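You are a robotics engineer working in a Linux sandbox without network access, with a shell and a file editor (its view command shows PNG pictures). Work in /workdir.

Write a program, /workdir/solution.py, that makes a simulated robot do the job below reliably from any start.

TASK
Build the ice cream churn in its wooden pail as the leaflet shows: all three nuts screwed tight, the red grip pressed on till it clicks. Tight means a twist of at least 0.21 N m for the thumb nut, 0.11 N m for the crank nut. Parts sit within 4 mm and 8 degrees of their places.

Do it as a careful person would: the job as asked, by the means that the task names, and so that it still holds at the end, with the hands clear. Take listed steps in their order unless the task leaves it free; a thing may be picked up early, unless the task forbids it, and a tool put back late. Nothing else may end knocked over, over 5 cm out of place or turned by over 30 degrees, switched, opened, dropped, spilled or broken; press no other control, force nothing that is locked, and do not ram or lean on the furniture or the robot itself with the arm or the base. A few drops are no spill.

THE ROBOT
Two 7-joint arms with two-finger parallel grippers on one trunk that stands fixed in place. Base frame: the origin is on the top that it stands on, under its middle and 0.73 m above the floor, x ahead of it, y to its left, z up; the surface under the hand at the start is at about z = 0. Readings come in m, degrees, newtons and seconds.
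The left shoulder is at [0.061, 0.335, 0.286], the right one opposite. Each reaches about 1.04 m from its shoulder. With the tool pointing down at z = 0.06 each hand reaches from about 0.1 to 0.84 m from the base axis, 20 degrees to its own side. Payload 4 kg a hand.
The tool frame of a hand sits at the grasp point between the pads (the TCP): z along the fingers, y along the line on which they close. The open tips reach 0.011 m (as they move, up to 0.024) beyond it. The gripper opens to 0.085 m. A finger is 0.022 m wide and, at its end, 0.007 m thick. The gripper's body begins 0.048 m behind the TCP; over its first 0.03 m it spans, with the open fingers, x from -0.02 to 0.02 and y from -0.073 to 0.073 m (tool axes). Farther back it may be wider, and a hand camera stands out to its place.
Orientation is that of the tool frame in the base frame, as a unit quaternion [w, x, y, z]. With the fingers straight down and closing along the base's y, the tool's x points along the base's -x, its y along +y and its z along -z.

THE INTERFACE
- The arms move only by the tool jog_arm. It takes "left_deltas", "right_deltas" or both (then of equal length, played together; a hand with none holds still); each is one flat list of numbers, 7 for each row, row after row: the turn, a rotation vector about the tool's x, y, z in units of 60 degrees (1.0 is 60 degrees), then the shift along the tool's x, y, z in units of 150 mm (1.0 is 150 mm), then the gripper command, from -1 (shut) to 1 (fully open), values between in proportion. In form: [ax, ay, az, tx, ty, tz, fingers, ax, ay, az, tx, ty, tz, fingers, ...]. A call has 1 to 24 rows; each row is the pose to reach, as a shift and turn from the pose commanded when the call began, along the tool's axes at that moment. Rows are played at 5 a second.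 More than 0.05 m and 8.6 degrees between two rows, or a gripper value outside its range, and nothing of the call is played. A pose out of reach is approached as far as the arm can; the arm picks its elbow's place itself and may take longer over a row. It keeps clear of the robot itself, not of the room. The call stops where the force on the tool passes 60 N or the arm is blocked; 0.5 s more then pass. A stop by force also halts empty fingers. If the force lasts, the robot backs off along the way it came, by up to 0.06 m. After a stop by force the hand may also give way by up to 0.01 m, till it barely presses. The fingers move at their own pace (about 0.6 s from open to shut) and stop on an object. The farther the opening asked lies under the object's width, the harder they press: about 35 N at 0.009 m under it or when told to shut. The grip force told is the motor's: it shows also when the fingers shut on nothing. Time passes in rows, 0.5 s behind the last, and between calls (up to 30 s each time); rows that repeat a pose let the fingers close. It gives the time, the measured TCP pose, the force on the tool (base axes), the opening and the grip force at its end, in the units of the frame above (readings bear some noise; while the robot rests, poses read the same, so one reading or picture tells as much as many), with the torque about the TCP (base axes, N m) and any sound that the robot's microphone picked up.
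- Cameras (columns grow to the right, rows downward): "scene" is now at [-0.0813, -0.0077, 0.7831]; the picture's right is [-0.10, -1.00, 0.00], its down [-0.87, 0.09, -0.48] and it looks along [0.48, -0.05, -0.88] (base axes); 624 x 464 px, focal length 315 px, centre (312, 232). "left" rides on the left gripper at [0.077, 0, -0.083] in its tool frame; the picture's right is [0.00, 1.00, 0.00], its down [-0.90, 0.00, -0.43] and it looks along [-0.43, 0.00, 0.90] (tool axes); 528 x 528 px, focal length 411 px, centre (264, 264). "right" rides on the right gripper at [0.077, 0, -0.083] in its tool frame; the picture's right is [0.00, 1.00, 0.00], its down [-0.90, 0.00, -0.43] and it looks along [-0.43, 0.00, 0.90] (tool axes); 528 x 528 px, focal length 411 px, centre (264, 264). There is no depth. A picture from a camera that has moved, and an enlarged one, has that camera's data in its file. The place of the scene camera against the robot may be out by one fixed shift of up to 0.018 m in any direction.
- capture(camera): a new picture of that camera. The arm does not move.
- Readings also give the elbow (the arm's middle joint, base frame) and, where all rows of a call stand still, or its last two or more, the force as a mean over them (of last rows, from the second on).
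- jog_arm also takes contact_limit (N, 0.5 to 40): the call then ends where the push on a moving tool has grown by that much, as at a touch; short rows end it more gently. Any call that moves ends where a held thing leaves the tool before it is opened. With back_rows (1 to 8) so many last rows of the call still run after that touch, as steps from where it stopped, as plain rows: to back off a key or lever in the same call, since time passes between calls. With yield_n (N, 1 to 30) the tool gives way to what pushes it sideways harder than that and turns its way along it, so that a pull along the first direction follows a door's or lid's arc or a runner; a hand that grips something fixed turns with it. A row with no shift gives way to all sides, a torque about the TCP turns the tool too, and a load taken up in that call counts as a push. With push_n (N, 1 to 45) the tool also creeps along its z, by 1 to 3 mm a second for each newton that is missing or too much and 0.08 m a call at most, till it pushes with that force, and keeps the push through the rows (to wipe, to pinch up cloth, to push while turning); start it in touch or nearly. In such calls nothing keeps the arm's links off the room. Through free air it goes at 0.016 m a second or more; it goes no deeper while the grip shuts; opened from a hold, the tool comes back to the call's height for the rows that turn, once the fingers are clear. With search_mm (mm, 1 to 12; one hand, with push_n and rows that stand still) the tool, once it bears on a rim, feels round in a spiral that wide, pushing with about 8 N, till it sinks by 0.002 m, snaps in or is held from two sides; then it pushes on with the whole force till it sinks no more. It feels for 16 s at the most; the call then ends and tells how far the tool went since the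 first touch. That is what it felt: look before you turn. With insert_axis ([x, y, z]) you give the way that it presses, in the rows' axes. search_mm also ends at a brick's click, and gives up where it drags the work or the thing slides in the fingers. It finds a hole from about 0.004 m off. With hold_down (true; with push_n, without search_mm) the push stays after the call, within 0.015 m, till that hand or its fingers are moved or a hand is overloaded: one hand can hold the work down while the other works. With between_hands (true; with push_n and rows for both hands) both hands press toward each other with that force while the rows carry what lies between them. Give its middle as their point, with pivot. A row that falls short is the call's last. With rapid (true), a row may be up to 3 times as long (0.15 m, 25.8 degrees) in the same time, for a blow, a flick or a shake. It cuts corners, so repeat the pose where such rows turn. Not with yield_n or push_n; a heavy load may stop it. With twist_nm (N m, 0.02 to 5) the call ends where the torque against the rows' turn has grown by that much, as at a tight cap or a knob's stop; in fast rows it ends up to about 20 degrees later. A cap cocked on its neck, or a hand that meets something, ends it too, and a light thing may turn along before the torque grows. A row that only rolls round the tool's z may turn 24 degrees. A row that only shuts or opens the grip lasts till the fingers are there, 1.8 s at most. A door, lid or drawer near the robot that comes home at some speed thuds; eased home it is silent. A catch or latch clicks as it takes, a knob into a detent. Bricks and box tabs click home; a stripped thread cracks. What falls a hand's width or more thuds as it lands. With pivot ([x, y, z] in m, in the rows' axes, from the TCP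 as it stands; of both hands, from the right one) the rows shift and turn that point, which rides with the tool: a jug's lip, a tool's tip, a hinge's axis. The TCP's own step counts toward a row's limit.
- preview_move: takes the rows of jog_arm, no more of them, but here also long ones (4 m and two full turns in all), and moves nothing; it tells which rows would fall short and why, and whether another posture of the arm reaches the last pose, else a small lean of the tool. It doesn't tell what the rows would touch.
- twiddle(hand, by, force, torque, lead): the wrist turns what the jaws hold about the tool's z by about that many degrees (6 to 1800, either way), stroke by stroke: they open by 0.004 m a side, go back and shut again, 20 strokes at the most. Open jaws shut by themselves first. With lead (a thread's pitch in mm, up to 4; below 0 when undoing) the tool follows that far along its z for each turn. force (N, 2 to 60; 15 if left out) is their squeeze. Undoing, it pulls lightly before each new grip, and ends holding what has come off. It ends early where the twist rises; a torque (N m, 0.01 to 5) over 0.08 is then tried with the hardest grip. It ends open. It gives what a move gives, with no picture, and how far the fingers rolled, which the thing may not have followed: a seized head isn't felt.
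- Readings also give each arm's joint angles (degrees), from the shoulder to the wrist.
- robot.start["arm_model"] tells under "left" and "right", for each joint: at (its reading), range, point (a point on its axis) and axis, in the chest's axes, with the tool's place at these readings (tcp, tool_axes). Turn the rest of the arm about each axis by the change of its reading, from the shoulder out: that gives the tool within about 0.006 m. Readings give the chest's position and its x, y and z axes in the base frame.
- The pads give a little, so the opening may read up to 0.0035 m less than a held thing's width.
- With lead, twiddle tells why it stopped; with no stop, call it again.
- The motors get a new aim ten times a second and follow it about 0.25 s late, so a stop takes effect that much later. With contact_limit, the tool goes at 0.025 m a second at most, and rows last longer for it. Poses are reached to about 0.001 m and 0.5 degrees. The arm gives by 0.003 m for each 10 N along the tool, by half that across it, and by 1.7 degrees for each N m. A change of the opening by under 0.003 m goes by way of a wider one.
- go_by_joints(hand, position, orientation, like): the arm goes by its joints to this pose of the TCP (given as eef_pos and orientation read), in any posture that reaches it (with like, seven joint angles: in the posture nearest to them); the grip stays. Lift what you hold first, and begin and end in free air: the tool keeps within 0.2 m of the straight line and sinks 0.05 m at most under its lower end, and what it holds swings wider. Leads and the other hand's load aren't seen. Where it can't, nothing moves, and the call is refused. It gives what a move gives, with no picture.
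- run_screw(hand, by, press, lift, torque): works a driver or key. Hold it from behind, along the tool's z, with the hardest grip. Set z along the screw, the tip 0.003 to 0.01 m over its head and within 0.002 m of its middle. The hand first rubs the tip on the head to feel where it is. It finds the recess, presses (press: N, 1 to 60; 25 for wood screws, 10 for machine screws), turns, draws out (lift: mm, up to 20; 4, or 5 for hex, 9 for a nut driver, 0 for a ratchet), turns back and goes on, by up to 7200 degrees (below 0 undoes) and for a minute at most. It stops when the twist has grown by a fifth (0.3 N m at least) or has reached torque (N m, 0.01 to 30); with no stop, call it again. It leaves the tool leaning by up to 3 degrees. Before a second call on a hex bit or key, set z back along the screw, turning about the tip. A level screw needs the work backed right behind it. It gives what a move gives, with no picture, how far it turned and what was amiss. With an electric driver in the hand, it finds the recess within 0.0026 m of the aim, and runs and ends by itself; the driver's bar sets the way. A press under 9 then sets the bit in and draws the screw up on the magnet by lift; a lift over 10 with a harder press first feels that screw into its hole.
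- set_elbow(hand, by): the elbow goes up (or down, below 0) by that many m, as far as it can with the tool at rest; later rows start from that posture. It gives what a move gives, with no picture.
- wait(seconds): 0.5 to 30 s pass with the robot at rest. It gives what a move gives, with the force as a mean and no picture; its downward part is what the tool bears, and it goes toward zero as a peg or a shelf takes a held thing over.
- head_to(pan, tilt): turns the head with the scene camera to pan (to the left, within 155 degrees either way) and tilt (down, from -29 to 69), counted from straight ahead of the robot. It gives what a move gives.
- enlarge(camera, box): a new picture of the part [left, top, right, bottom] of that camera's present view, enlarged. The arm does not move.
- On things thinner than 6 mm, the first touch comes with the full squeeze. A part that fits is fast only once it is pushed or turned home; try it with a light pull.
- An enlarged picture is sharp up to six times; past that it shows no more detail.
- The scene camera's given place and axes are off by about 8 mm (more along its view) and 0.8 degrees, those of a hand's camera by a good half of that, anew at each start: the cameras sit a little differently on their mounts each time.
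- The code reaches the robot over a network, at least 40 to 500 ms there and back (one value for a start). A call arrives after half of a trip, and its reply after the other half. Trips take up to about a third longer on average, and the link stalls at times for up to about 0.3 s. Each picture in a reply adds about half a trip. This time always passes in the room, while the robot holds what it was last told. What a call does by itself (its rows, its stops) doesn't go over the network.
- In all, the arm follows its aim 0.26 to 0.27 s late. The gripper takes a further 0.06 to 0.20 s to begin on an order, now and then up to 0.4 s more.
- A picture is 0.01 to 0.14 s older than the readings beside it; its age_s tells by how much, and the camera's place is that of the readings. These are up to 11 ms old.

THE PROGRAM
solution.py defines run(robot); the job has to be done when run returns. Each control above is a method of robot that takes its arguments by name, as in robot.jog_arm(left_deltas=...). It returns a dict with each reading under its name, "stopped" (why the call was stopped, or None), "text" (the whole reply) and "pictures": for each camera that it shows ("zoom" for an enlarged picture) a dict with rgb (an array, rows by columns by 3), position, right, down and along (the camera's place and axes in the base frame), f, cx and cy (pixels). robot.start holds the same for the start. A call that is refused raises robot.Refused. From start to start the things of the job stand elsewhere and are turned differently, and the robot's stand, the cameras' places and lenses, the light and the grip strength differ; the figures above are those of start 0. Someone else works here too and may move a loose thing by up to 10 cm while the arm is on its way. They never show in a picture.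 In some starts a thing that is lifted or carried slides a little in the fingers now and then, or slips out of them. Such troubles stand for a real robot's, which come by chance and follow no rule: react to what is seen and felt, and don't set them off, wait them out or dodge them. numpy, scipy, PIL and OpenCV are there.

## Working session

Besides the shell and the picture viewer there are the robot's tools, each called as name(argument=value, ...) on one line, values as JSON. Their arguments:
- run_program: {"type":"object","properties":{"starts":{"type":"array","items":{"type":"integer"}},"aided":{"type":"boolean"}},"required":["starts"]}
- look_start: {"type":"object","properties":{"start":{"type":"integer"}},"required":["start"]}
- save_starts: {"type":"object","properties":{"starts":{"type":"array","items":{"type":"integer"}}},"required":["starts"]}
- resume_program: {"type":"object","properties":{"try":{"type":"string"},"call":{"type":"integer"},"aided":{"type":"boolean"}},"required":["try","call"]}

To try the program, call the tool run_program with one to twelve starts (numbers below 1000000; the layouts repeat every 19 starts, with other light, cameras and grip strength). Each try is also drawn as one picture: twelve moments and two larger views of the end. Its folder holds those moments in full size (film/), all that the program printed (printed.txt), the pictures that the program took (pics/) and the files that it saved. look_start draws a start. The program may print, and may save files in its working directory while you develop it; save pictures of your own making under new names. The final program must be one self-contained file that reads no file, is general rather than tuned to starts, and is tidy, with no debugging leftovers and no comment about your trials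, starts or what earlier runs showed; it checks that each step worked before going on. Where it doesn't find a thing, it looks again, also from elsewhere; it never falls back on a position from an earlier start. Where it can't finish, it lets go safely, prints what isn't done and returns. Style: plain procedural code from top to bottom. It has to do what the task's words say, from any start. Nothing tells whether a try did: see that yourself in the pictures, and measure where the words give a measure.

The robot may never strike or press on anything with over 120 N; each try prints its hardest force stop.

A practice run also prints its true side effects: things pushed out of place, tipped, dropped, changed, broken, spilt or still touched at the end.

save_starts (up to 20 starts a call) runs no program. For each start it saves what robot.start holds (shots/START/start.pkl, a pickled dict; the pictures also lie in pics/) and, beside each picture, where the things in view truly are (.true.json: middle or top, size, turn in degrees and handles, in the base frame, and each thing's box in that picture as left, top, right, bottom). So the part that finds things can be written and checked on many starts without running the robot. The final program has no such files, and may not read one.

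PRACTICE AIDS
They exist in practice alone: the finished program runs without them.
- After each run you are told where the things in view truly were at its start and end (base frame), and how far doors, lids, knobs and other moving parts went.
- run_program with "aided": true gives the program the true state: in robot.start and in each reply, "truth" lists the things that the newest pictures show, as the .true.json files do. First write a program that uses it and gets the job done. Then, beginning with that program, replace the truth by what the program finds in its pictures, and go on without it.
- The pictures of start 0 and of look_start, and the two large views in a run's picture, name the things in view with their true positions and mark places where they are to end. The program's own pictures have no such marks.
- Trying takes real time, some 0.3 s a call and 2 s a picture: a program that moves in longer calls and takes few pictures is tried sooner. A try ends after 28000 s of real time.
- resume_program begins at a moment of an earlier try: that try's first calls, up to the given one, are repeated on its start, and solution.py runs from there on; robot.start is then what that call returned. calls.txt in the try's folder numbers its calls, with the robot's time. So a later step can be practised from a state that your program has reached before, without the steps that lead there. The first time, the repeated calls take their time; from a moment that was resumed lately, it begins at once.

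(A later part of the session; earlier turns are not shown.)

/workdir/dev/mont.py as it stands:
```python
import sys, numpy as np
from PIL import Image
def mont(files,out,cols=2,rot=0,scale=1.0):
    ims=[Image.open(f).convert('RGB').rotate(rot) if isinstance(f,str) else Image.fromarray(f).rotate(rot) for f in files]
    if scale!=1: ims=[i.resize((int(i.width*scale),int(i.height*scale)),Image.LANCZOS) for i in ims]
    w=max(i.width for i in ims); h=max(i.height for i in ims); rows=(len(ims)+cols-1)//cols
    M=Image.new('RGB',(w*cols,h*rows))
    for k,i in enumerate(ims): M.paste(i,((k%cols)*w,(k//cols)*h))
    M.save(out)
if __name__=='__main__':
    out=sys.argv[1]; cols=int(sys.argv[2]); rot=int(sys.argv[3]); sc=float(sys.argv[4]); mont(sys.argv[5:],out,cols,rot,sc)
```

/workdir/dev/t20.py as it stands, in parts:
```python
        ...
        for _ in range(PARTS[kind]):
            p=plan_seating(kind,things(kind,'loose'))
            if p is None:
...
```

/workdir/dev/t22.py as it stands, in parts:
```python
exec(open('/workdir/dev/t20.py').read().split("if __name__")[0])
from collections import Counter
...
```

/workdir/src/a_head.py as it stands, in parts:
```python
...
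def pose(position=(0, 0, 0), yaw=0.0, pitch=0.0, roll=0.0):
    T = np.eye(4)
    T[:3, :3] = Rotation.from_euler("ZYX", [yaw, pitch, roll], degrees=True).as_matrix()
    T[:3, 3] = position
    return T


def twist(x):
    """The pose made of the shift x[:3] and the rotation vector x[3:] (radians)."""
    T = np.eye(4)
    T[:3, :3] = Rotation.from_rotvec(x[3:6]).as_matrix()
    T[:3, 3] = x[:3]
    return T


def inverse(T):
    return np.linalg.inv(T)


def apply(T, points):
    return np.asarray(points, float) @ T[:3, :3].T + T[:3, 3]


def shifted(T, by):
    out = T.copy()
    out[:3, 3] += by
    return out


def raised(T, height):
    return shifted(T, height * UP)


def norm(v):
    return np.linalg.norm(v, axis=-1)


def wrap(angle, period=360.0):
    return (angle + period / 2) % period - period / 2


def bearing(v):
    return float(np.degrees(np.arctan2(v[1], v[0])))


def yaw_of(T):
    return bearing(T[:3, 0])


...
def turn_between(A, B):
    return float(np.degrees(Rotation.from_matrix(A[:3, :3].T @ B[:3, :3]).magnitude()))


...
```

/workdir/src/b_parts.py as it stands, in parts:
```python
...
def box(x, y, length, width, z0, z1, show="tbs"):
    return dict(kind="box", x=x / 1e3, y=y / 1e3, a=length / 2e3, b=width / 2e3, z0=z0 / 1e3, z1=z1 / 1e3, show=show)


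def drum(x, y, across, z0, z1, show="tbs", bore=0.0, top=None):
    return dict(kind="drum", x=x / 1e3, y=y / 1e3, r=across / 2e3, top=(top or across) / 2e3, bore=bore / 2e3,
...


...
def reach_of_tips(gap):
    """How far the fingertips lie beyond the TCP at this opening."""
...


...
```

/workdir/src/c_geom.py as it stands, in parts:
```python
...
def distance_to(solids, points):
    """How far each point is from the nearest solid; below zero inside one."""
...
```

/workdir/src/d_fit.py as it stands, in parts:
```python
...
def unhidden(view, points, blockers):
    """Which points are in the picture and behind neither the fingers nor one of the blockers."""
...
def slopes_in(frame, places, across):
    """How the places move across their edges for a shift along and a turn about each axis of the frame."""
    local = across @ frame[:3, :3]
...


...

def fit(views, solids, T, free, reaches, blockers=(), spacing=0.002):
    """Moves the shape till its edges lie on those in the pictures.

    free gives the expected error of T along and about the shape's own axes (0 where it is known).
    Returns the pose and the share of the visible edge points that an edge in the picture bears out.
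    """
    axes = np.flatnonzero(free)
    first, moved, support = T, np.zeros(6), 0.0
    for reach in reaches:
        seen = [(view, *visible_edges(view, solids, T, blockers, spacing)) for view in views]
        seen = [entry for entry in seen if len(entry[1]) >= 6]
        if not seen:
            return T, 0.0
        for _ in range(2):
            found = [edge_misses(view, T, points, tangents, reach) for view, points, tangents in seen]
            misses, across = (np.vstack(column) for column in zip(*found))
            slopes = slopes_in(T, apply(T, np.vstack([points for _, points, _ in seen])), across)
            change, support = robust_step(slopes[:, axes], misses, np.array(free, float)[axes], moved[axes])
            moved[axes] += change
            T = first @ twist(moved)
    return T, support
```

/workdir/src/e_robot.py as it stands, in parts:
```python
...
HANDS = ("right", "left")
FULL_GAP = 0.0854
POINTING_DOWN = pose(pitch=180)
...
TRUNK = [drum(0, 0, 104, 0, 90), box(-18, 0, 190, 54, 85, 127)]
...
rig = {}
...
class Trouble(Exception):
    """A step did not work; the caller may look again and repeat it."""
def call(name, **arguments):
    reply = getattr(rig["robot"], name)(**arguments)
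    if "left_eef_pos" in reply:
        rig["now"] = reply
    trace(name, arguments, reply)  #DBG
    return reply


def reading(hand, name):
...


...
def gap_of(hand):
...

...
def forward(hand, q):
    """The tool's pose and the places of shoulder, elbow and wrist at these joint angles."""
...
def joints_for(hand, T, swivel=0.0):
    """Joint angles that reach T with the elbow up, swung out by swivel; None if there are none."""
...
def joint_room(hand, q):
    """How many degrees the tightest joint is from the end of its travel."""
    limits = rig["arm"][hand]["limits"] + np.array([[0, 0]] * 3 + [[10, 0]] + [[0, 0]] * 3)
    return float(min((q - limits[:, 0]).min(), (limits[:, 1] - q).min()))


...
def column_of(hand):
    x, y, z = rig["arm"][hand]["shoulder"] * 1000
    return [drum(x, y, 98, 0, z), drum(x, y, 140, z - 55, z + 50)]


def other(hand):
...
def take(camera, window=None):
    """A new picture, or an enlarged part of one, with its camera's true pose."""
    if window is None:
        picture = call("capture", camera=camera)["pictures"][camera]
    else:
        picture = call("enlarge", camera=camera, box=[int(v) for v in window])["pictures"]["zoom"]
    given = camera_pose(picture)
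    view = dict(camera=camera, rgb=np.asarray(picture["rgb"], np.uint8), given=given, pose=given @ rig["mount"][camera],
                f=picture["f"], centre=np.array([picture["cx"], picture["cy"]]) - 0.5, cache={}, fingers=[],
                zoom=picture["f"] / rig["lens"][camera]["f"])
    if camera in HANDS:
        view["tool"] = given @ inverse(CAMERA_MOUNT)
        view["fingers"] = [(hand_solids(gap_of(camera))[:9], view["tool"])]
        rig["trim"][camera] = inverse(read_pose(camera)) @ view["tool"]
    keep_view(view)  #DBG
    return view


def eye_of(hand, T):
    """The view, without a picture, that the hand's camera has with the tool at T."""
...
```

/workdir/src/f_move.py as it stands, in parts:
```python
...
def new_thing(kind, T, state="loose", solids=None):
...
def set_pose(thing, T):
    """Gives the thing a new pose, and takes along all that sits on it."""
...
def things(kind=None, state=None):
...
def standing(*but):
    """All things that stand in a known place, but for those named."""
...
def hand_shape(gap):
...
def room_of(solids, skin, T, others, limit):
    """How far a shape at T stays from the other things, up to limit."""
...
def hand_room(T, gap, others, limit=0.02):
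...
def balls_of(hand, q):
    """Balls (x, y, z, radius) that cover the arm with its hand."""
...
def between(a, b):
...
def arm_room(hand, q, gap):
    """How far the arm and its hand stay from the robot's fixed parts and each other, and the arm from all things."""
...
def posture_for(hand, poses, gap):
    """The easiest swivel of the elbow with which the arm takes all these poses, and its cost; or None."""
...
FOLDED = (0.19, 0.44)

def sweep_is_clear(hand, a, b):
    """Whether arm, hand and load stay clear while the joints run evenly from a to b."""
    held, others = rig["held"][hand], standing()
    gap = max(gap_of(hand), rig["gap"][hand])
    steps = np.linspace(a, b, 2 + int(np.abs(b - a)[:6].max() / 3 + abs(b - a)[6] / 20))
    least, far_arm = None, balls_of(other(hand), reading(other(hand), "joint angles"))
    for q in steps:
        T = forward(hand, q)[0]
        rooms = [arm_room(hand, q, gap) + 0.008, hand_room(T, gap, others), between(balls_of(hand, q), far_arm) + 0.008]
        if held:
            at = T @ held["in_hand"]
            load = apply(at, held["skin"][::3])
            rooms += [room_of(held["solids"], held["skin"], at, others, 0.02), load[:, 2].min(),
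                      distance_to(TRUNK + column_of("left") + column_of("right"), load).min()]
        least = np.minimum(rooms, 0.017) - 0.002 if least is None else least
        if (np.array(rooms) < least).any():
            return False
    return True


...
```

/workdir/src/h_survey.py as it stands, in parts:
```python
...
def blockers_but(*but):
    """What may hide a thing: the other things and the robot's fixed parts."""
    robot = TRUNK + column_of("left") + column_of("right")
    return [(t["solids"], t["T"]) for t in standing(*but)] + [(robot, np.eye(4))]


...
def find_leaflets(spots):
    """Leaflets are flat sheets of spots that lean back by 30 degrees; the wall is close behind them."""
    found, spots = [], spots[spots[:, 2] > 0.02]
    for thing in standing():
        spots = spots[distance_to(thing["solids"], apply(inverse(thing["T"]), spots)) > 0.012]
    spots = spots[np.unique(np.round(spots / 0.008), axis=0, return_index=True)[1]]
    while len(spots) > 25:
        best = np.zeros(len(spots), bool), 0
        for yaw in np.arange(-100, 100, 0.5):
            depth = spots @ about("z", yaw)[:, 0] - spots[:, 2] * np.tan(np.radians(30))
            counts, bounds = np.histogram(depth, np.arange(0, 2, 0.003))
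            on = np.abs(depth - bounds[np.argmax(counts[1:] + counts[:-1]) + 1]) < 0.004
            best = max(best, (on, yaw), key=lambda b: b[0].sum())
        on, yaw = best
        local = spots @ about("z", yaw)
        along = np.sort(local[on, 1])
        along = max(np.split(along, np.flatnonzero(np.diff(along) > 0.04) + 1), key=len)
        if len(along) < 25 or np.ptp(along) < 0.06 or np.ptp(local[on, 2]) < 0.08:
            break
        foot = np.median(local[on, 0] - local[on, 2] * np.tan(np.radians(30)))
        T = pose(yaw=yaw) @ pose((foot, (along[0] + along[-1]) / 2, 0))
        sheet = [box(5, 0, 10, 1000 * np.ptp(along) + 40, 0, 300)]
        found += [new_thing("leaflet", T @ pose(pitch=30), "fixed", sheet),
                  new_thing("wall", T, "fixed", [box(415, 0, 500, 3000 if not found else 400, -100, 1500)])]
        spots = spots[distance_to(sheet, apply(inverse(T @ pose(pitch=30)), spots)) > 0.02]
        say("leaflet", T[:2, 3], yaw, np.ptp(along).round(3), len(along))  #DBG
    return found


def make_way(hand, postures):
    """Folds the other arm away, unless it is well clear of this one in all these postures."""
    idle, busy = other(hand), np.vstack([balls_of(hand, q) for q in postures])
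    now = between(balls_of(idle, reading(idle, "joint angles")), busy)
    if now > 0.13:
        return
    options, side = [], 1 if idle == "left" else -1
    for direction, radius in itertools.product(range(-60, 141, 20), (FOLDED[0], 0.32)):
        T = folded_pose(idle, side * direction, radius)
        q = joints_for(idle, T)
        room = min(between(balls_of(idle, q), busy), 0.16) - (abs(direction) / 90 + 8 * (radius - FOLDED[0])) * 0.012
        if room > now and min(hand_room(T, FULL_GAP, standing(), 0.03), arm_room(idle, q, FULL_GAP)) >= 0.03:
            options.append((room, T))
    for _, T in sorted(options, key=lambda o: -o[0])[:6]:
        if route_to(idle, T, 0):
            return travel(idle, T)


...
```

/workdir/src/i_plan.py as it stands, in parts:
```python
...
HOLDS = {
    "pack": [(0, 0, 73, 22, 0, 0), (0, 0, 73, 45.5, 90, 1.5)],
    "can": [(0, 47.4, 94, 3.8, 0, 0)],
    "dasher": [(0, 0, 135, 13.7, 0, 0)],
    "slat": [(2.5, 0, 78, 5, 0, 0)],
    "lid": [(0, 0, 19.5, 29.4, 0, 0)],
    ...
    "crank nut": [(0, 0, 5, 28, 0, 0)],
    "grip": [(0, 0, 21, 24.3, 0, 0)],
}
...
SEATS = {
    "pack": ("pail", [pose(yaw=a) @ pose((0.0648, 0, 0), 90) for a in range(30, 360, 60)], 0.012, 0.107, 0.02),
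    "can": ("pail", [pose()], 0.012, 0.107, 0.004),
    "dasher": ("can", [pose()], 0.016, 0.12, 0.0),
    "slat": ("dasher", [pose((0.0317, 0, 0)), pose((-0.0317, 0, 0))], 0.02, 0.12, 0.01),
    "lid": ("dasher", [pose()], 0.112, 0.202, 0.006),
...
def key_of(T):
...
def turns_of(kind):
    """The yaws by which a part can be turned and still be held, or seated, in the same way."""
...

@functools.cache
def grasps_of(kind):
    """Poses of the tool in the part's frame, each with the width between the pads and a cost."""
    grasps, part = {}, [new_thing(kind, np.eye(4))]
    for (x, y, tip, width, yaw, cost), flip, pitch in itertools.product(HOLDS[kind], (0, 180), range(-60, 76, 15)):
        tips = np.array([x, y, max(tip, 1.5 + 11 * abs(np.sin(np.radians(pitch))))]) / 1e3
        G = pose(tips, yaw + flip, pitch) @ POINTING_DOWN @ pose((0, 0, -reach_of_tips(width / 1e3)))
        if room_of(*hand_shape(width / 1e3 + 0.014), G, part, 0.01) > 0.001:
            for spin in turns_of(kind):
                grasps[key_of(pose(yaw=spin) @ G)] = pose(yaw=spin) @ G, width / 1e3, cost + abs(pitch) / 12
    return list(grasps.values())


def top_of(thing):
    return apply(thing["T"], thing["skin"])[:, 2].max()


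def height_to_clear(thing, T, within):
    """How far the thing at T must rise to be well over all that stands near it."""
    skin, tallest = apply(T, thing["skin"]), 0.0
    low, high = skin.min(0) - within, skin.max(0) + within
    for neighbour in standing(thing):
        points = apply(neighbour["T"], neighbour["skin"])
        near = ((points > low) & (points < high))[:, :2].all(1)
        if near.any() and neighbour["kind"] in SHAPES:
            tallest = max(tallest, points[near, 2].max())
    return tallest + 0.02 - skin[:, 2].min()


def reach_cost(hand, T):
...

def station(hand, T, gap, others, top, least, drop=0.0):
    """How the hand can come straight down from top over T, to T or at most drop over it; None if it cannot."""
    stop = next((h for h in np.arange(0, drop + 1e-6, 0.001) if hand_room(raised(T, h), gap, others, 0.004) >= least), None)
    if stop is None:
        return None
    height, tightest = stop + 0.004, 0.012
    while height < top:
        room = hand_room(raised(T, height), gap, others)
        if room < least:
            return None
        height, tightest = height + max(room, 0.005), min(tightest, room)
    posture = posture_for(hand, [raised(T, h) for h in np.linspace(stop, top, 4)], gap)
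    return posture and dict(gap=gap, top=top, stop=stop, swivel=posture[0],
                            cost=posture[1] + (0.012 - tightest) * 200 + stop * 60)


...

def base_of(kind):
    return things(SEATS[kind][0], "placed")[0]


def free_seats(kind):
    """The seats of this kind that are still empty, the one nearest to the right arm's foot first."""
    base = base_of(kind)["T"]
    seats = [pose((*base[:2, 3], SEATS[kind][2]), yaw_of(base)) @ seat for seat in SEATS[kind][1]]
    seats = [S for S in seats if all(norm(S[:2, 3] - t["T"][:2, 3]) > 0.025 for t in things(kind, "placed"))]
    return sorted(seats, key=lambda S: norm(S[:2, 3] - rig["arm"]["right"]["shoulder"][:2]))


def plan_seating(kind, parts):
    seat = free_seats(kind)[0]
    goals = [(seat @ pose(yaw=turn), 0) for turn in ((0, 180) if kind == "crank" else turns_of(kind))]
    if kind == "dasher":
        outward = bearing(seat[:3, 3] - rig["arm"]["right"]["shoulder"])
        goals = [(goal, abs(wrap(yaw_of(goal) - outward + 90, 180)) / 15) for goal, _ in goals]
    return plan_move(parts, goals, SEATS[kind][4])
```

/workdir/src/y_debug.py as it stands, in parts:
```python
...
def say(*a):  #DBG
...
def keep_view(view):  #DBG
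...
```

```bash
cd /workdir; cat dev/xl.py; cat dev/lib.py
```

```text
import json
CAL=twist(np.r_[np.array([8.1153,1.129,7.3086])*1e-3,np.radians([0.3554,0.3714,0.2787])])
H='right'
P12=dict(pail=(0.33,-0.2,-90),can=(0.33,0.006,0),dasher=(0.458,-0.011,-92),lid=(0.246,-0.515,0),bridge=(0.339,-0.35,0),bush=(0.564,0.08,0),
  nut1=(0.2452,0.0325,0),nut2=(0.3264,0.1881,0),cnut=(0.416,-0.511,0),grip=(0.508,-0.367,0),holder=(0.478,0.099,-15),crank=(0.3706,-0.460,95),
  packs=[(0.362,0.1,156),(0.451,-0.139,-91),(0.198,-0.22,-143),(0.515,-0.188,-83),(0.457,-0.263,99),(0.52,-0.276,-90)])
def at(p): return pose((p[0],p[1],0),p[2])
def setup12(robot):
    now=robot.start
    class R: start=pickle.load(open('/workdir/shots/12/start.pkl','rb'))
    connect(R); rig['robot']=robot; rig['mount']['right']=CAL
    if 'left_eef_pos' in now: rig['now']=now
    else: call('wait',seconds=0.5)
    world.update(things=[],clutter=np.zeros((0,3)))
    for h in HANDS:
        if reading(h,'gripper_force')>3: rig['gap'][h]=max(0,gap_of(h)-0.012)
        else: rig['gap'][h]=gap_of(h)
def aim(p,yaw,pitch=0): return pose(p,yaw,pitch)@POINTING_DOWN
def look_pose(p,yaw,pitch,dist):
    T=aim((0,0,0),yaw,pitch); C=T@CAMERA_MOUNT
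    return shifted(T,np.array(p)-C[:3,3]-dist*C[:3,2])
def fly(T,h=H,z=0.30):
    T0=tool(h); z=max(z,T[2,3])
    if T0[2,3]<z-0.01: jog(h,[raised(T0,z-T0[2,3])])
    travel(h,raised(T,z-T[2,3]))
    if z>T[2,3]: jog(h,[T])
def st(msg,h=H):
    T=tool(h); say(msg,'p',(T[:3,3]*1e3).round(1),'yaw',round(yaw_of(T),1),'gap',round(gap_of(h)*1e3,1),'gf',reading(h,'gripper_force'),'F',rig['now'].get(h+'_mean force',reading(h,'wrist_force')),'M',reading(h,'moment'))
def show(T): return f"{(T[:3,3]*1e3).round(2)} ypr {Rotation.from_matrix(T[:3,:3]).as_euler('ZYX',degrees=True).round(2)}"
def bounds(kind,T): return apply(T,skin_of(SHAPES[kind],0.02))
def near_yaw(yaw,p,period,h=H):
    out=bearing(np.array(p[:2])-rig['arm'][h]['shoulder'][:2])+180
    return out+wrap(yaw-out,period)
def refine(kind,T,h=H,free=ON_TABLE,blockers=(),reaches=(0.003,0.002,0.001,0.0005)):
    if kind in ('can','lid','thumb nut','bush','crank nut','grip'): free=free[:5]+(0,)
    v=take_close(h,bounds(kind,T)); T2,s=fit([v],SHAPES[kind],T,free,reaches,blockers)
    say('fit',kind,show(T2),'d',show(inverse(T)@T2),round(s,2),'view',v['n']); return T2
PAILT=pose((0.32954,-0.19955,0),-89.96)
P12.update(cnut=(0.4166,-0.5102,0),grip=(0.5075,-0.3642,0),nut2=(0.3265,0.1874,0))
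def grasp(x,y,tip,width,yaw=0,pitch=0): return aim((x/1e3,y/1e3,tip/1e3),yaw,pitch)@pose((0,0,-reach_of_tips(width/1e3)))
def best(Ts,h=H):
    return min(Ts,key=lambda T:999 if joints_for(h,T) is None else abs(joints_for(h,T)[6]))
IN_HAND=(0.002,0.002,0.002,0.02,0.02,0.02)
def pick(kind,T,G,width,opening=24,h=H,lift=0.24,look=0.09,squeeze=0.012,free=ON_TABLE):
    rig['gap'][h]=min(FULL_GAP,(width+opening)/1e3)
    room=min(hand_room(raised(T@G,z),rig['gap'][h],[new_thing('pail',PAILT)]) for z in np.arange(0,0.2,0.02)); say('room',room); assert room>0.003
    fly(raised(T@G,look),h); set_fingers(h,rig['gap'][h])
    T=refine(kind,T,h,free)
    settle(h,raised(T@G,0.025)); jog(h,[T@G],contact_limit=6); st('at grasp',h)
    set_fingers(h,max(0,width/1e3-squeeze)); st('closed',h)
    held=inverse(tool(h))@T
    jog(h,[raised(tool(h),0.02)],step=0.01); jog(h,[raised(tool(h),max(lift-T[2,3]-0.02,0.01))],rest=2); st('lifted',h)
    v=take_close(h,bounds(kind,tool(h)@held)); T2,s=fit([v],SHAPES[kind],v['tool']@held,IN_HAND,(0.002,0.001,0.0005))
    say('in hand',show(inverse(v['tool']@held)@T2),round(s,2),'view',v['n'])
    return held
def put(kind,goal,held,clear,over=0.003,h=H,limit=6,slow=0.03,z=0.36):
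    T=goal@inverse(held)
    fly(raised(T,clear),h,z); v=take(h); say('view',v['n'])
    settle(h,raised(T,clear)); st('above',h)
    if slow<clear: jog(h,[raised(T,slow)],step=0.01,contact_limit=limit)
    r=jog(h,[raised(T,-over)],step=0.002,contact_limit=limit); st('down',h); say('part at',show(inverse(goal)@tool(h)@held))
def let_go(h=H,by=0.008,up=0.08):
    set_fingers(h,gap_of(h)+by); st('open',h); jog(h,[raised(tool(h),0.02)],step=0.01,contact_limit=8); jog(h,[raised(tool(h),up)]); v=take(h); say('view',v['n'])

def settle(h,T):
    jog(h,[T])
def goal_of(goals,held): return min(goals,key=lambda g:999 if joints_for(H,g@inverse(held)) is None else abs(joints_for(H,g@inverse(held))[6]))
def crank_now(C):
    T=C@pose((0,0,0.1727)); v=take(H); best=(0,None)
    for a in range(0,360,6):
        P,tn=visible_edges(v,SHAPES['crank'],T@pose(yaw=a),(),0.003)
        if len(P)<40: continue
        px,n,size=edge_normals(v,T@pose(yaw=a),P,tn); c=sample(v['rgb'],project(v,apply(T@pose(yaw=a),[(0.062,0,z) for z in np.linspace(.015,.044,8)]+[(x,0,0.009) for x in np.linspace(.02,.05,8)]))[0]).astype(float)
        off,stg=find_edges(v,px,n,3); sc=np.mean(np.minimum(stg/CLEAR_EDGE,2))
        if sc>best[0]: best=(sc,a)
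    return round(yaw_of(T@pose(yaw=best[1]))),v['n']
def roll(h,by,turn=20,**o):
    T=aim_of(h); n=int(np.ceil(abs(by)/turn))
    return jog(h,[T@pose(yaw=by*k/n) for k in range(1,n+1)],turn=24,**o)
import pickle,sys,glob,json,time,os
import numpy as np
for f in sorted(glob.glob('/workdir/src/*.py')): exec(compile(open(f).read(),f,'exec'))
sys.path.insert(0,'/workdir/dev')
from mont import mont
def say(*a): print(*a)
def load(f):
    v=pickle.load(open(f,'rb'))
    if v['rgb'].ndim<3: v['rgb']=cv2.imdecode(v['rgb'],1)
    return v
def views_of(d): return [load(f) for f in sorted(glob.glob(f'/workdir/runs/{d}/v*.pkl'))]
NAMES={'churn pail':'pail','freezer pack':'pack','scraper slat':'slat','churn can':'can','churn dasher':'dasher','can lid':'lid','churn bridge':'bridge','bearing bush':'bush','churn crank':'crank','thumb nut':'thumb nut','crank nut':'crank nut','crank grip':'grip'}
def truth_of(s):
    out={}
    for d in glob.glob('/workdir/shots/*'):
        if int(d.split('/')[-1])%19!=s%19: continue
        for f in glob.glob(d+'/pics/*.true.json'):
            for t in json.load(open(f))['things']:
                if t['name'] in NAMES:
                    k=NAMES[t['name']]; T=pose((*t['centre'][:2],t['foot_top_z'][0]),t['yaw'])
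                    if k=='crank': T=T@pose((-0.0297,0,0))
                    out[(k,tuple(t['centre']))]=(k,T)
    return list(out.values())
def start_of(s):
    class R: start=pickle.load(open(f'/workdir/shots/{s%19}/start.pkl','rb')); Refused=RuntimeError
    connect(R); return R
def show(T): return f"{(T[:3,3]*1e3).round(1)} ypr {Rotation.from_matrix(T[:3,:3]).as_euler('ZYX',degrees=True).round(1)}"
def overlay(view,items,blockers=(),spacing=0.002,scale=1,colour=(255,0,255)):
    im=cv2.resize(view['rgb'],None,fx=scale,fy=scale,interpolation=cv2.INTER_CUBIC).copy()
    for solids,T in items:
        P,_=visible_edges(view,solids,T,blockers,spacing)
        for u in project(view,apply(T,P))[0]: cv2.circle(im,tuple(int(round(x)) for x in (u+0.5)*scale-0.5),0,colour,-1)
    return im
```

View /workdir/start0/pics/000_scene.png

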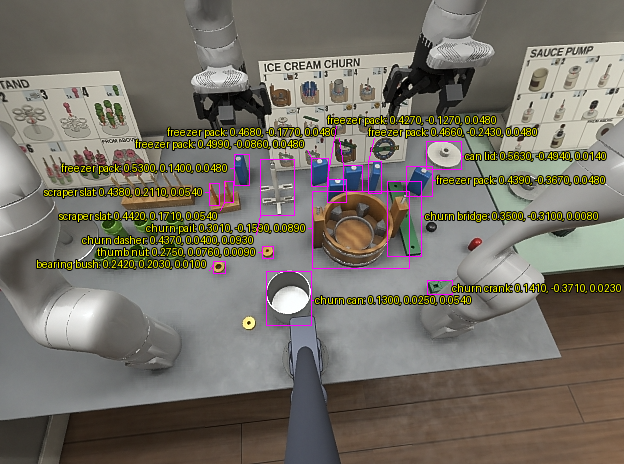

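```bash
cd /workdir && cp -r src src_bak1 && python3 - <<'EOF'
import re
def sub(f,a,b,n=1):
    s=open(f).read(); assert s.count(a)>=1,(f,a); open(f,'w').write(s.replace(a,b) if n==0 else s.replace(a,b,n))
sub('src/e_robot.py','[[10, 0]] + [[0, 0]] * 3','[[10, 2.5]] + [[0, 0]] * 3')
sub('src/e_robot.py','drum(x, y, 140, z - 55','drum(x, y, 120, z - 55')
sub('src/h_survey.py','sheet = [box(5, 0, 10, 1000 * np.ptp(along) + 40, 0, 300)]','sheet = [box(5, 0, 10, 1000 * (np.ptp(along) + 2 * np.clip(0.405 - np.ptp(along), 0, 0.025)), 0, 300)]')
sub('src/h_survey.py','range(-60, 141, 20)','range(-60, 21 if idle == "left" else 141, 20)')
sub('src/h_survey.py','''    return [(t["solids"], t["T"]) for t in standing(*but)] + [(robot, np.eye(4))]''','''    others = standing(*but) + [t for t in things(state="held") if not any(t is b for b in but)]
    return [(t["solids"], t["T"]) for t in others] + [(robot, np.eye(4))]''')
sub('src/e_robot.py','''    keep_view(view)  #DBG''','''        if rig["held"][camera]:
            rig["held"][camera]["T"] = view["tool"] @ rig["held"][camera]["in_hand"]
    keep_view(view)  #DBG''')
sub('src/d_fit.py','''def fit(views, solids, T, free, reaches, blockers=(), spacing=0.002):''','''def fit(views, solids, T, free, reaches, blockers=(), spacing=0.002, frame=None):''')
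sub('src/d_fit.py',"along and about the shape's own axes (0 where it is known).","along and about the axes of frame, or the shape's own (0 where it is known).")
sub('src/d_fit.py','''    first, moved, support = T, np.zeros(6), 0.0
''','''    frame = T if frame is None else frame
    offset, moved, support = inverse(frame) @ T, np.zeros(6), 0.0
''')
sub('src/d_fit.py','slopes = slopes_in(T, apply(T, np.vstack','slopes = slopes_in(frame @ twist(moved), apply(T, np.vstack')
sub('src/d_fit.py','T = first @ twist(moved)','T = frame @ twist(moved) @ offset')

s=open('src/f_move.py').read()
a=s.index('def sweep_is_clear'); 
s=s[:a]+'''def rooms_at(hand, q):
    """The tool's place at these joint angles, and how far arm, hand and load then stay from all else."""
    held, others, T = rig["held"][hand], standing(), forward(hand, q)[0]
    gap, far_arm = max(gap_of(hand), rig["gap"][hand]), balls_of(other(hand), reading(other(hand), "joint angles"))
    rooms = [arm_room(hand, q, gap) + 0.008, hand_room(T, gap, others), between(balls_of(hand, q), far_arm) + 0.008]
    if held:
        at = T @ held["in_hand"]
        load = apply(at, held["skin"][::3])
        rooms += [room_of(held["solids"], held["skin"], at, others, 0.02), load[:, 2].min(),
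                  distance_to(TRUNK + column_of("left") + column_of("right"), load).min()]
    return T[:3, 3], np.array(rooms)


def sweep_is_clear(hand, a, b, ends):
    """Whether all stays clear while the joints run evenly from a to b. Near a tight end less room will do."""
    count = 2 + int(np.abs(b - a)[:6].max() / 2.5 + abs(b - a)[6] / 10)
    for k in sorted(range(1, count + 1), key=lambda k: -(k & -k)):
        place, rooms = rooms_at(hand, a + (b - a) * k / count)
        least = np.min([tight - 0.002 + 0.1 * norm(place - end) for end, tight in ends], axis=0)
        if (rooms < np.minimum(least, 0.015)).any():
            return False
    return True


def folded_pose(hand, direction, radius=FOLDED[0], height=FOLDED[1], roll=0.0):
    x, y, _ = rig["arm"][hand]["shoulder"]
    T = pose((x, y, height), direction) @ pose((radius, 0, 0))
    return T @ pose(yaw=180 + roll) @ POINTING_DOWN


def ways_off(hand, q):
    """Postures that lead away from q: straight up, then drawn in, then at random with growing strides."""
    T, dice = forward(hand, q)[0], rig["dice"]
    for height in (0.06, 0.14, 0.24):
        yield joints_for(hand, raised(T, height))
    for radius in (0.3, FOLDED[0]):
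        yield joints_for(hand, folded_pose(hand, bearing(T[:3, 3] - rig["arm"][hand]["shoulder"]), radius))
    for stride in np.linspace(0.2, 1, 150):
        spread = stride * np.array([0.15, 0.15, 0.08, 0.4, 0.4, 1.0])
        yield joints_for(hand, raised(shifted(twist(np.r_[0, 0, 0, dice.normal(0, spread[3:])]) @ shifted(T, -T[:3, 3]),
                                              T[:3, 3] + dice.normal(0, spread[:3])), 0.15 * stride))


def route_to(hand, T, swivel=0, patience=5):
    """Joint angles to pass through on a clear way to T, found by growing a tree of postures from each end."""
    here, goal = reading(hand, "joint angles"), joints_for(hand, T, swivel)
    if goal is None:
        return None
    ends, trees = [rooms_at(hand, here), rooms_at(hand, goal)], ([[here]], [[goal]])
    if sweep_is_clear(hand, here, goal, ends):
        return [here, goal]

    def join(tree, q):
        nearest = sorted(tree, key=lambda way: np.abs(way[-1] - q)[:6].max() + 20 * len(way))[:4]
        return next((way for way in nearest if sweep_is_clear(hand, way[-1], q, ends)), None)

    for pair in itertools.islice(zip(ways_off(hand, here), ways_off(hand, goal)), patience):
        for side, q in enumerate(pair):
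            branch = q is not None and joint_room(hand, q) > 4 and join(trees[side], q)
            if branch:
                trees[side].append(branch + [q])
                rest = join(trees[1 - side], q)
                if rest:
                    return (branch + [q] + rest[::-1])[::1 - 2 * side]
    return None


def travel(hand, T, swivel=0):
    """Takes the hand through free air to T and leaves the arm in its usual posture."""
    stops = route_to(hand, T, swivel, 150)
    if stops is None:
        raise Trouble(f"no clear way for the {hand} hand")
    for a, b in zip(stops, stops[1:]):
        for q in np.linspace(a, b, 2 + int(np.abs(b - a)[:6].max() / 75))[1:]:
            rig["aim"][hand] = P = forward(hand, q)[0]
            x, y, z, w = Rotation.from_matrix(P[:3, :3]).as_quat()
            reply = call("go_by_joints", hand=hand, position=P[:3, 3].tolist(), orientation=[w, x, y, z], like=q.tolist())
            if np.abs(reading(hand, "joint angles") - q).max() > 8: say("leg", hand, q.round(), reading(hand, "joint angles").round())  #DBG
            if reply["stopped"]:
                raise Trouble(f"the {hand} arm was stopped on its way: {reply['stopped']}")
'''
open('src/f_move.py','w').write(s)
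sub('src/e_robot.py','''    reply = getattr(rig["robot"], name)(**arguments)
''','''    try:
        reply = getattr(rig["robot"], name)(**arguments)
    except rig["robot"].Refused as refusal:
        raise Trouble(f"{name} was refused: {refusal}")
''')
EOF
grep -h "go_by_joints" -r runs/027_start*/log.txt | head -5; ls runs | tail -8; grep -n "heard" -r runs/*/log.txt runs/*/printed.txt | head -5; cat dev/x2.py | head -60
```

```text
027_start11
027_start14
027_start15
027_start16
027_start17
027_start6
027_start9
028_start5
runs/020_start12/printed.txt:41:[61 1127s]    < jog_arm {} heard: thud
runs/023_start12/printed.txt:2:[4 1090s]    < jog_arm {'contact_limit': 3} heard: snap | stopped in row 10 (right hand): the force on the tool changed by as much as was asked; the commanded pose now lies on the row's line, as far along as the tool got
exec(open('/workdir/dev/xl.py').read())
def run(robot):
    setup12(robot); TEST['jpg']=1
    take(H); T=refine('grip',pose((0.304,-0.256,0.181)),free=(0.001,0.001,0.001,0,0,0))
    P=aim(T[:3,3]+UP*(0.0458+0.024),yaw_of(tool(H))+180)
    jog(H,[raised(P,0.006)],gap=0); jog(H,[raised(P,-0.004)],step=0.001,contact_limit=3); st('touch')
    T0=aim_of(H)
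    for k in range(16):
        r=jog(H,[raised(aim_of(H) if k==0 else rig['aim'][H],-0.0007)],step=0.001,rest=2) if 0 else call('jog_arm',right_deltas=[0,0,0,0,0,0.0007/0.15,-1]*3); st('press')
        if reading(H,'wrist_force')[2]>45 or 'click' in r['text']: break
    print({k:v for k,v in r.items() if not k.startswith(('left','right','chest','head','text'))})
    jog(H,[raised(tool(H),0.06)]); refine('grip',T,free=(0.001,0.001,0.001,0,0,0))
```

```bash
cd /workdir && python3 - <<'EOF'
def sub(f,a,b,n=1):
    s=open(f).read(); assert s.count(a)>=1,(f,a); open(f,'w').write(s.replace(a,b) if n==0 else s.replace(a,b,n))
s=open('src/i_plan.py').read()
a=s.index('@functools.cache\ndef grasps_of'); b=s.index('def top_of')
s=s[:a]+'''@functools.cache
def grasps_of(kind):
    """Poses of the tool in the part's frame as it comes and once it holds, the width held, openings, and a cost.

    The fingers may come askew to a part with flat sides, and turn it as they close.
    """
    grasps, part = {}, [new_thing(kind, np.eye(4))]
    skews = (0, -15, 15, -30, 30) if kind in ("pack", "crank") else (0,)
    for hold, flip, pitch, skew in itertools.product(HOLDS[kind], (0, 180), range(-60, 76, 15), skews):
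        x, y, tip, width, yaw, cost = hold
        tips, width = np.array([x, y, max(tip, 1.5 + 11 * abs(np.sin(np.radians(pitch))))]) / 1e3, width / 1e3
        A, G = (pose(tips, yaw + flip + s, pitch) @ POINTING_DOWN @ pose((0, 0, -reach_of_tips(width))) for s in (skew, 0))
        gaps = [min(width + more + abs(skew) * 0.0006, FULL_GAP) for more in (0.024, 0.014)]
        if room_of(*hand_shape(gaps[1]), A, part, 0.01) > 0.001:
            for turn in (pose(yaw=spin) for spin in turns_of(kind)):
                grasps[key_of(turn @ A)] = turn @ A, turn @ G, width, gaps, cost + abs(pitch) / 12 + abs(skew) / 6
    return list(grasps.values())


'''+s[s.index('def height_to_clear'):]
a=s.index('def station'); b=s.index('def base_of')
s=s[:a]+'''def station(hand, T, gap, others, tops, least, drop=0.0):
    """How the hand can come straight down to T, or to at most drop over it; None if it cannot.

    It starts from as near to the higher of the tops as the arm allows.
    """
    stop = next((h for h in np.arange(0, drop + 1e-6, 0.001) if hand_room(raised(T, h), gap, others, 0.004) >= least), None)
    if stop is None:
        return None
    height, tightest = stop + 0.004, 0.012
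    while height < max(tops):
        room = hand_room(raised(T, height), gap, others)
        if room < least:
            return None
        height, tightest = height + max(room, 0.005), min(tightest, room)
    for top in np.linspace(max(tops), tops[0], 1 + int(np.ceil((max(tops) - tops[0]) / 0.03))):
        posture = posture_for(hand, [raised(T, h) for h in np.linspace(stop, top, 4)], gap)
        if posture:
            return dict(gap=gap, top=top, stop=stop, swivel=posture[0],
                        cost=posture[1] + (0.012 - tightest) * 200 + stop * 60 + (max(tops) - top) * 40)
    return None


def pick_station(hand, part, T, gaps):
    tops = 0.05, max(0.08, height_to_clear(part, part["T"], 0.06))
    for gap in gaps:
        found = station(hand, T, gap, standing(part), tops, 0.003)
        if found:
            eye = eye_of(hand, raised(T, found["top"]))
            seen = unhidden(eye, apply(part["T"], part["skin"][::5]), blockers_but(part))
            return dict(found, cost=found["cost"] + (gaps[0] - gap) * 100 + 6 * (1 - seen.mean()) ** 2)
    return None


def place_station(hand, part, goal, G, width, depth, drop):
    """The station for a part held at G that has to sink by depth from where it can first touch."""
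    tops = depth + 0.02, max(0.05, height_to_clear(part, goal, 0.15))
    return station(hand, goal @ G, width + (0.005 if width < 0.01 else 0.008), standing(part), tops, 0.001, drop)


def plan_move(parts, goals, depth, drop):
    """The easiest way to take one of the parts to one of the goals, which come with costs; or None."""
    reach, stations, options = {}, {}, []

    def quick(hand, T):
        key = hand, key_of(T)
        if key not in reach:
            reach[key] = reach_cost(hand, T)
        return reach[key]

    for hand in HANDS:
        bias = 0 if hand == "right" else 2 if hand in rig["calibrated"] else 5
        for grasp in grasps_of(parts[0]["kind"]):
            A, G, _, _, cost = grasp
            ends = [(more + quick(hand, raised(goal @ G, drop / 2)), goal) for goal, more in goals]
            for part in parts:
                begin = bias + cost + quick(hand, part["T"] @ A)
                options += [(begin + end, hand, part, grasp, goal) for end, goal in ends if begin + end < np.inf]
    best = None
    for bound, hand, part, (A, G, width, gaps, _), goal in sorted(options, key=lambda option: option[0]):
        if best and bound >= best["cost"] - 0.3:
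            break
        start, end = (hand, "pick", key_of(part["T"] @ A)), (hand, "place", key_of(goal @ G))
        if start not in stations and stations.get(end, True):
            stations[start] = pick_station(hand, part, part["T"] @ A, gaps)
        if end not in stations and stations.get(start):
            stations[end] = place_station(hand, part, goal, G, width, depth, drop)
        if stations.get(start) and stations.get(end):
            cost = bound + stations[start]["cost"] + stations[end]["cost"]
            if not best or cost < best["cost"]:
                best = dict(cost=cost, hand=hand, part=part, approach=A, grasp=G, width=width, goal=goal, depth=depth,
                            drop=drop, pick=stations[start], place=stations[end])
    return best


'''+s[b:]
s=s.replace('''    return sorted(seats, key=lambda S: norm(S[:2, 3] - rig["arm"]["right"]["shoulder"][:2]))
''','''    seats.sort(key=lambda S: norm(S[:2, 3] - rig["arm"]["right"]["shoulder"][:2]))
    return seats[::-1] if kind == "slat" else seats


def outward_at(place, hand="right"):
    return bearing(place - rig["arm"][hand]["shoulder"])
''')
s=s.replace('''        outward = bearing(seat[:3, 3] - rig["arm"]["right"]["shoulder"])
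        goals = [(goal, abs(wrap(yaw_of(goal) - outward + 90, 180)) / 15) for goal, _ in goals]
    return plan_move(parts, goals, SEATS[kind][4])''','''        goals = [(goal, abs(wrap(yaw_of(goal) - outward_at(seat[:3, 3]), 180)) / 45) for goal, _ in goals]
    _, _, seated, entry, drop = SEATS[kind]
    return plan_move(parts, goals, entry - seated, drop)''')
s=s.replace('"grip": [(0, 0, 21, 24.3, 0, 0)],','"grip": [(0, 0, 21, 24.3, 0, 0), (0, 0, 28, 24.3, 0, 1)],')
open('src/i_plan.py','w').write(s)
sub('dev/t20.py','''            p=plan_seating(kind''','''            if kind=='slat':
                d=base_of('slat'); set_pose(d,pose(d['T'][:3,3],outward_at(d['T'][:3,3])+(180 if things('slat','placed') and np.dot((things('slat','placed')[0]['T']-d['T'])[:2,3],d['T'][:2,0])>0 else 0)))
            p=plan_seating(kind''')
sub('dev/t20.py','''(f"^{p''','''('~' if turn_between(p['approach'],p['grasp'])>1 else '')+(f"^{p''')
EOF
(python3 dev/t20.py 0 1 2 3 4 5 6 7 8 > /tmp/a.txt 2>&1 & python3 dev/t20.py 9 10 11 12 14 15 16 17 18 > /tmp/b.txt 2>&1; wait); cat /tmp/a.txt /tmp/b.txt
```

```text
0 13 pack:R-0/4.4^8 pack:R-15/3.9^11 pack:R-0/2.3^8 pack:R-0/2.4^8 pack:R-0/2.7^8 pack:R-0/5.0^8 can:R-0/1.4 dasher:R-0/0.4 slat:R-0/3.5 slat:R-0/2.8 lid:R-0/1.4 bridge:R-0/1.4 thumb n:R0/0.0 thumb n:R-0/0.5 bush:R-0/1.2 crank:R-45/11.0 crank n:R-15/1.3 grip:R-15/1.9
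1 9 pack:R-0/2.5^8 pack:R-0/2.2^8 pack:R-0/2.0^8 pack:R-0/2.2^8 pack:R-0/2.3^8 pack:R-0/2.8^8 can:R-0/0.9 dasher:R15/2.1 slat:R-0/3.7 slat:R-0/4.6 lid:R-15/2.3 bridge:R-15/3.5 thumb n:R0/1.2 thumb n:R15/1.3 bush:R0/1.2 crank:R-30/6.6 crank n:R0/0.0 grip:R-0/0.0
2 19 pack:R-30/5.7^14 pack:R-30/5.5^14 pack:R-15/3.6^11 pack:R-15/3.7^11 pack:R-0/3.8^8 pack:R-15/6.7^11 can:R-15/2.6 dasher:R-15/1.6 slat:R-0/5.3 slat:R-0/4.6 lid:R-15/2.3 bridge:R-0/1.6 thumb n:R-30/3.4 thumb n:R-0/0.0 bush:R0/2.4 crank:R-30/3.4 crank n:R-0/0.5 grip:R-15/1.4
3 14 pack:R-0/2.4^8 pack:R-0/2.2^8 pack:R-0/2.0^8 pack:R-0/2.4^8 pack:R-0/3.0^8 pack:R-0/5.3^8 can:R-0/0.9 dasher:R-0/0.5 slat:R-0/3.5 slat:R-0/2.8 lid:R-30/2.7 bridge:R-0/0.5 thumb n:R-0/0.5 thumb n:R15/1.3 bush:R15/2.8^2 crank:R-30/10.6~ crank n:R-0/0.1 grip:R-30/3.2
4 37 pack:R-0/4.2^8 pack:R-0/3.2^8 pack:R-30/7.7^15 pack:R-0/2.4^8 pack:R-0/2.6^8 pack:R15/5.5^11 can:R-0/0.9 dasher:R-0/0.5 slat:R-0/4.0 slat:L-0/7.8 lid:R-15/2.3 bridge:R-15/1.9 thumb n:R0/0.5 thumb n:R-0/1.6 bush:R-15/6.3^2 crank:R-30/5.3 crank n:R-30/2.5 grip:R-0/0.0
5 31 pack:R-30/6.0^1 pack:R-30/7.8^15 pack:L-0/7.8^8 pack:R-15/3.5^11 pack:R-15/3.8^11 pack:R-30/13.2~^14 can:R-0/2.4 dasher:R-0/1.9 slat:R-0/4.9 slat:R-0/4.2 lid:R-15/2.3 bridge:R-0/2.2 thumb n:R0/0.6 thumb n:R0/0.4 bush:R-0/2.2 crank:R-30/5.3 crank n:R-0/0.3 grip:R-0/0.3
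6 34 pack:R-15/5.1^5 pack:R-0/4.0^8 pack:R-0/3.8^8 pack:R-0/2.7^8 pack:R-0/5.7~^8 pack:R-0/2.9^8 can:R0/1.3 dasher:R-0/0.8 slat:R-0/3.5 slat:R-0/2.8 lid:R-0/1.8 bridge:R-0/3.1 thumb n:R-0/0.0 thumb n:R-30/3.7 bush:R-30/4.3^5 **crank NONE** crank n:R-15/1.3 grip:R-0/0.4
7 31 pack:R-45/7.4^3 pack:R-30/8.9^15 pack:R-45/11.2^19 pack:R-15/4.2^11 pack:R-15/4.3^11 pack:R-15/4.6^11 can:R-30/4.7^3 dasher:R-15/2.0 slat:R-0/5.9 slat:R-0/5.2 lid:R-30/2.6 bridge:R-0/2.9 thumb n:R-45/3.9 thumb n:R-45/8.1 bush:R-15/2.8^2 crank:R-0/2.6 crank n:R-0/1.0 grip:R-45/5.0
8 16 pack:R-15/4.5^5 pack:R-0/4.0^8 pack:R-0/3.0^8 pack:R-0/2.5^8 pack:R-30/6.2^14 pack:R-15/6.5^10 can:R0/1.5 dasher:R-0/0.5 slat:R-0/3.2 slat:R-0/2.5 lid:R-0/1.4 bridge:R-0/1.6 thumb n:R-15/1.9 thumb n:R-30/4.1 bush:R-15/3.2^2 crank:R-0/1.0 crank n:R-0/0.0 grip:R-0/0.0
9 9 pack:R-0/4.1^8 pack:R-0/3.8^8 pack:R-0/2.6^8 pack:R-15/4.3^11 pack:R-30/5.4^14 pack:R-30/6.1^14 can:R0/1.1 dasher:R-0/0.5 slat:R-0/3.5 slat:R-0/2.8 lid:R-0/1.4 bridge:R-15/4.8 thumb n:R-0/0.3 thumb n:R0/0.1 bush:R0/1.2 crank:R-15/2.6 crank n:R-30/3.8 grip:R0/0.0
10 28 pack:R-0/3.1^8 pack:R-0/2.5^8 pack:R-15/3.9^11 pack:R-0/4.8^8 pack:R-0/2.4^8 pack:R30/10.1^15 can:R0/1.0 dasher:R-0/0.7 slat:R-0/3.5 slat:R-0/4.5 lid:R-15/2.8 bridge:R-0/2.8 thumb n:R-0/0.4 thumb n:R-0/0.3 bush:R-0/5.6 crank:R-30/9.8~ crank n:R-0/0.0 grip:R-0/0.0
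11 8 pack:R-0/2.4^8 pack:R-0/2.1^8 pack:R-0/2.3^8 pack:R-0/2.5^8 pack:R15/5.5^11 pack:R30/6.9^15 can:R-0/0.9 dasher:R0/0.5 slat:R-0/3.3 slat:R-0/2.6 lid:R15/2.3 bridge:R-0/0.5 thumb n:R-0/0.5 thumb n:R-15/2.2 bush:R0/1.2 crank:R30/3.6 **crank nut NONE** **grip NONE**
12 9 pack:R-15/4.2^11 pack:R-0/4.3^8 pack:R-0/2.6^8 pack:R-0/2.8^8 pack:R-0/3.4^8 pack:R-15/5.2^11 can:R0/1.1 dasher:R-0/0.4 slat:R-0/3.5 slat:R-0/2.8 lid:R-15/2.3 bridge:R-0/3.5 thumb n:R0/0.1 thumb n:R-0/0.1 bush:R-0/1.4 crank:R-0/1.2 crank n:R-0/0.0 grip:R-0/0.1
14 12 pack:R-0/2.6^8 pack:R-0/2.4^8 pack:R-0/2.4^8 pack:R-0/2.5^8 pack:R-0/3.1^8 pack:R-0/4.9^8 can:R-0/1.0 dasher:R-0/1.6 slat:L-0/8.8 slat:L-0/5.1 lid:R-0/2.0 bridge:L-0/2.4 thumb n:R0/0.2 thumb n:R-0/1.1 bush:R15/2.8^2 crank:R-0/1.4 crank n:R-30/3.3 grip:L-0/2.2
15 20 pack:R-30/6.0^14 pack:R-30/7.3^15 pack:R-0/4.2^8 pack:R-15/3.4^11 pack:R-0/3.5^8 pack:R-0/4.4^7 can:R-15/2.9 dasher:R-0/1.7 slat:R-0/4.9 slat:R-0/4.2 lid:R-15/2.3 bridge:R-15/2.5 thumb n:R0/1.0 thumb n:R0/1.3 bush:R0/2.1 crank:R-45/7.1 crank n:R-15/1.3 grip:R-15/1.3
16 9 pack:R-0/2.5^8 pack:R-0/2.1^8 pack:R-0/2.1^8 pack:R-0/2.3^8 pack:R-0/3.1^8 pack:R-0/4.3^8 can:R-0/0.9 dasher:R-0/0.4 slat:R-0/3.3 slat:R-0/2.6 lid:R0/1.6 bridge:R-0/2.4 thumb n:R-0/0.7 thumb n:R0/1.2 bush:R-0/1.2 crank:R-30/7.5 crank n:R-0/0.3 grip:R-15/2.9
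17 23 pack:R-30/5.7^2 pack:R-15/4.1^11 pack:R-0/3.4^8 pack:R-0/3.1^8 pack:R-0/2.8^8 pack:R-0/3.3^8 can:R0/1.4 dasher:R0/0.5 slat:R-0/5.9 slat:L-0/7.9 lid:R0/1.9 bridge:R-0/1.1 thumb n:R-0/0.8 thumb n:R-30/3.6 bush:R0/1.2 crank:R-15/3.4 crank n:R-45/4.2 grip:R-0/0.0
18 15 pack:R-30/6.1^2 pack:R-30/4.6^14 pack:R-15/4.2^11 pack:R-0/4.3^8 pack:R-15/3.7^11 pack:R-15/4.4^11 can:R-30/5.0^3 dasher:R-15/1.9 slat:R-0/4.9 slat:R-0/4.2 lid:R-15/2.3 bridge:R-15/1.8 thumb n:R-15/1.9 thumb n:R-45/5.1 bush:R-15/3.2^2 crank:R-0/1.7 crank n:R-0/0.4 grip:R-0/0.0
```

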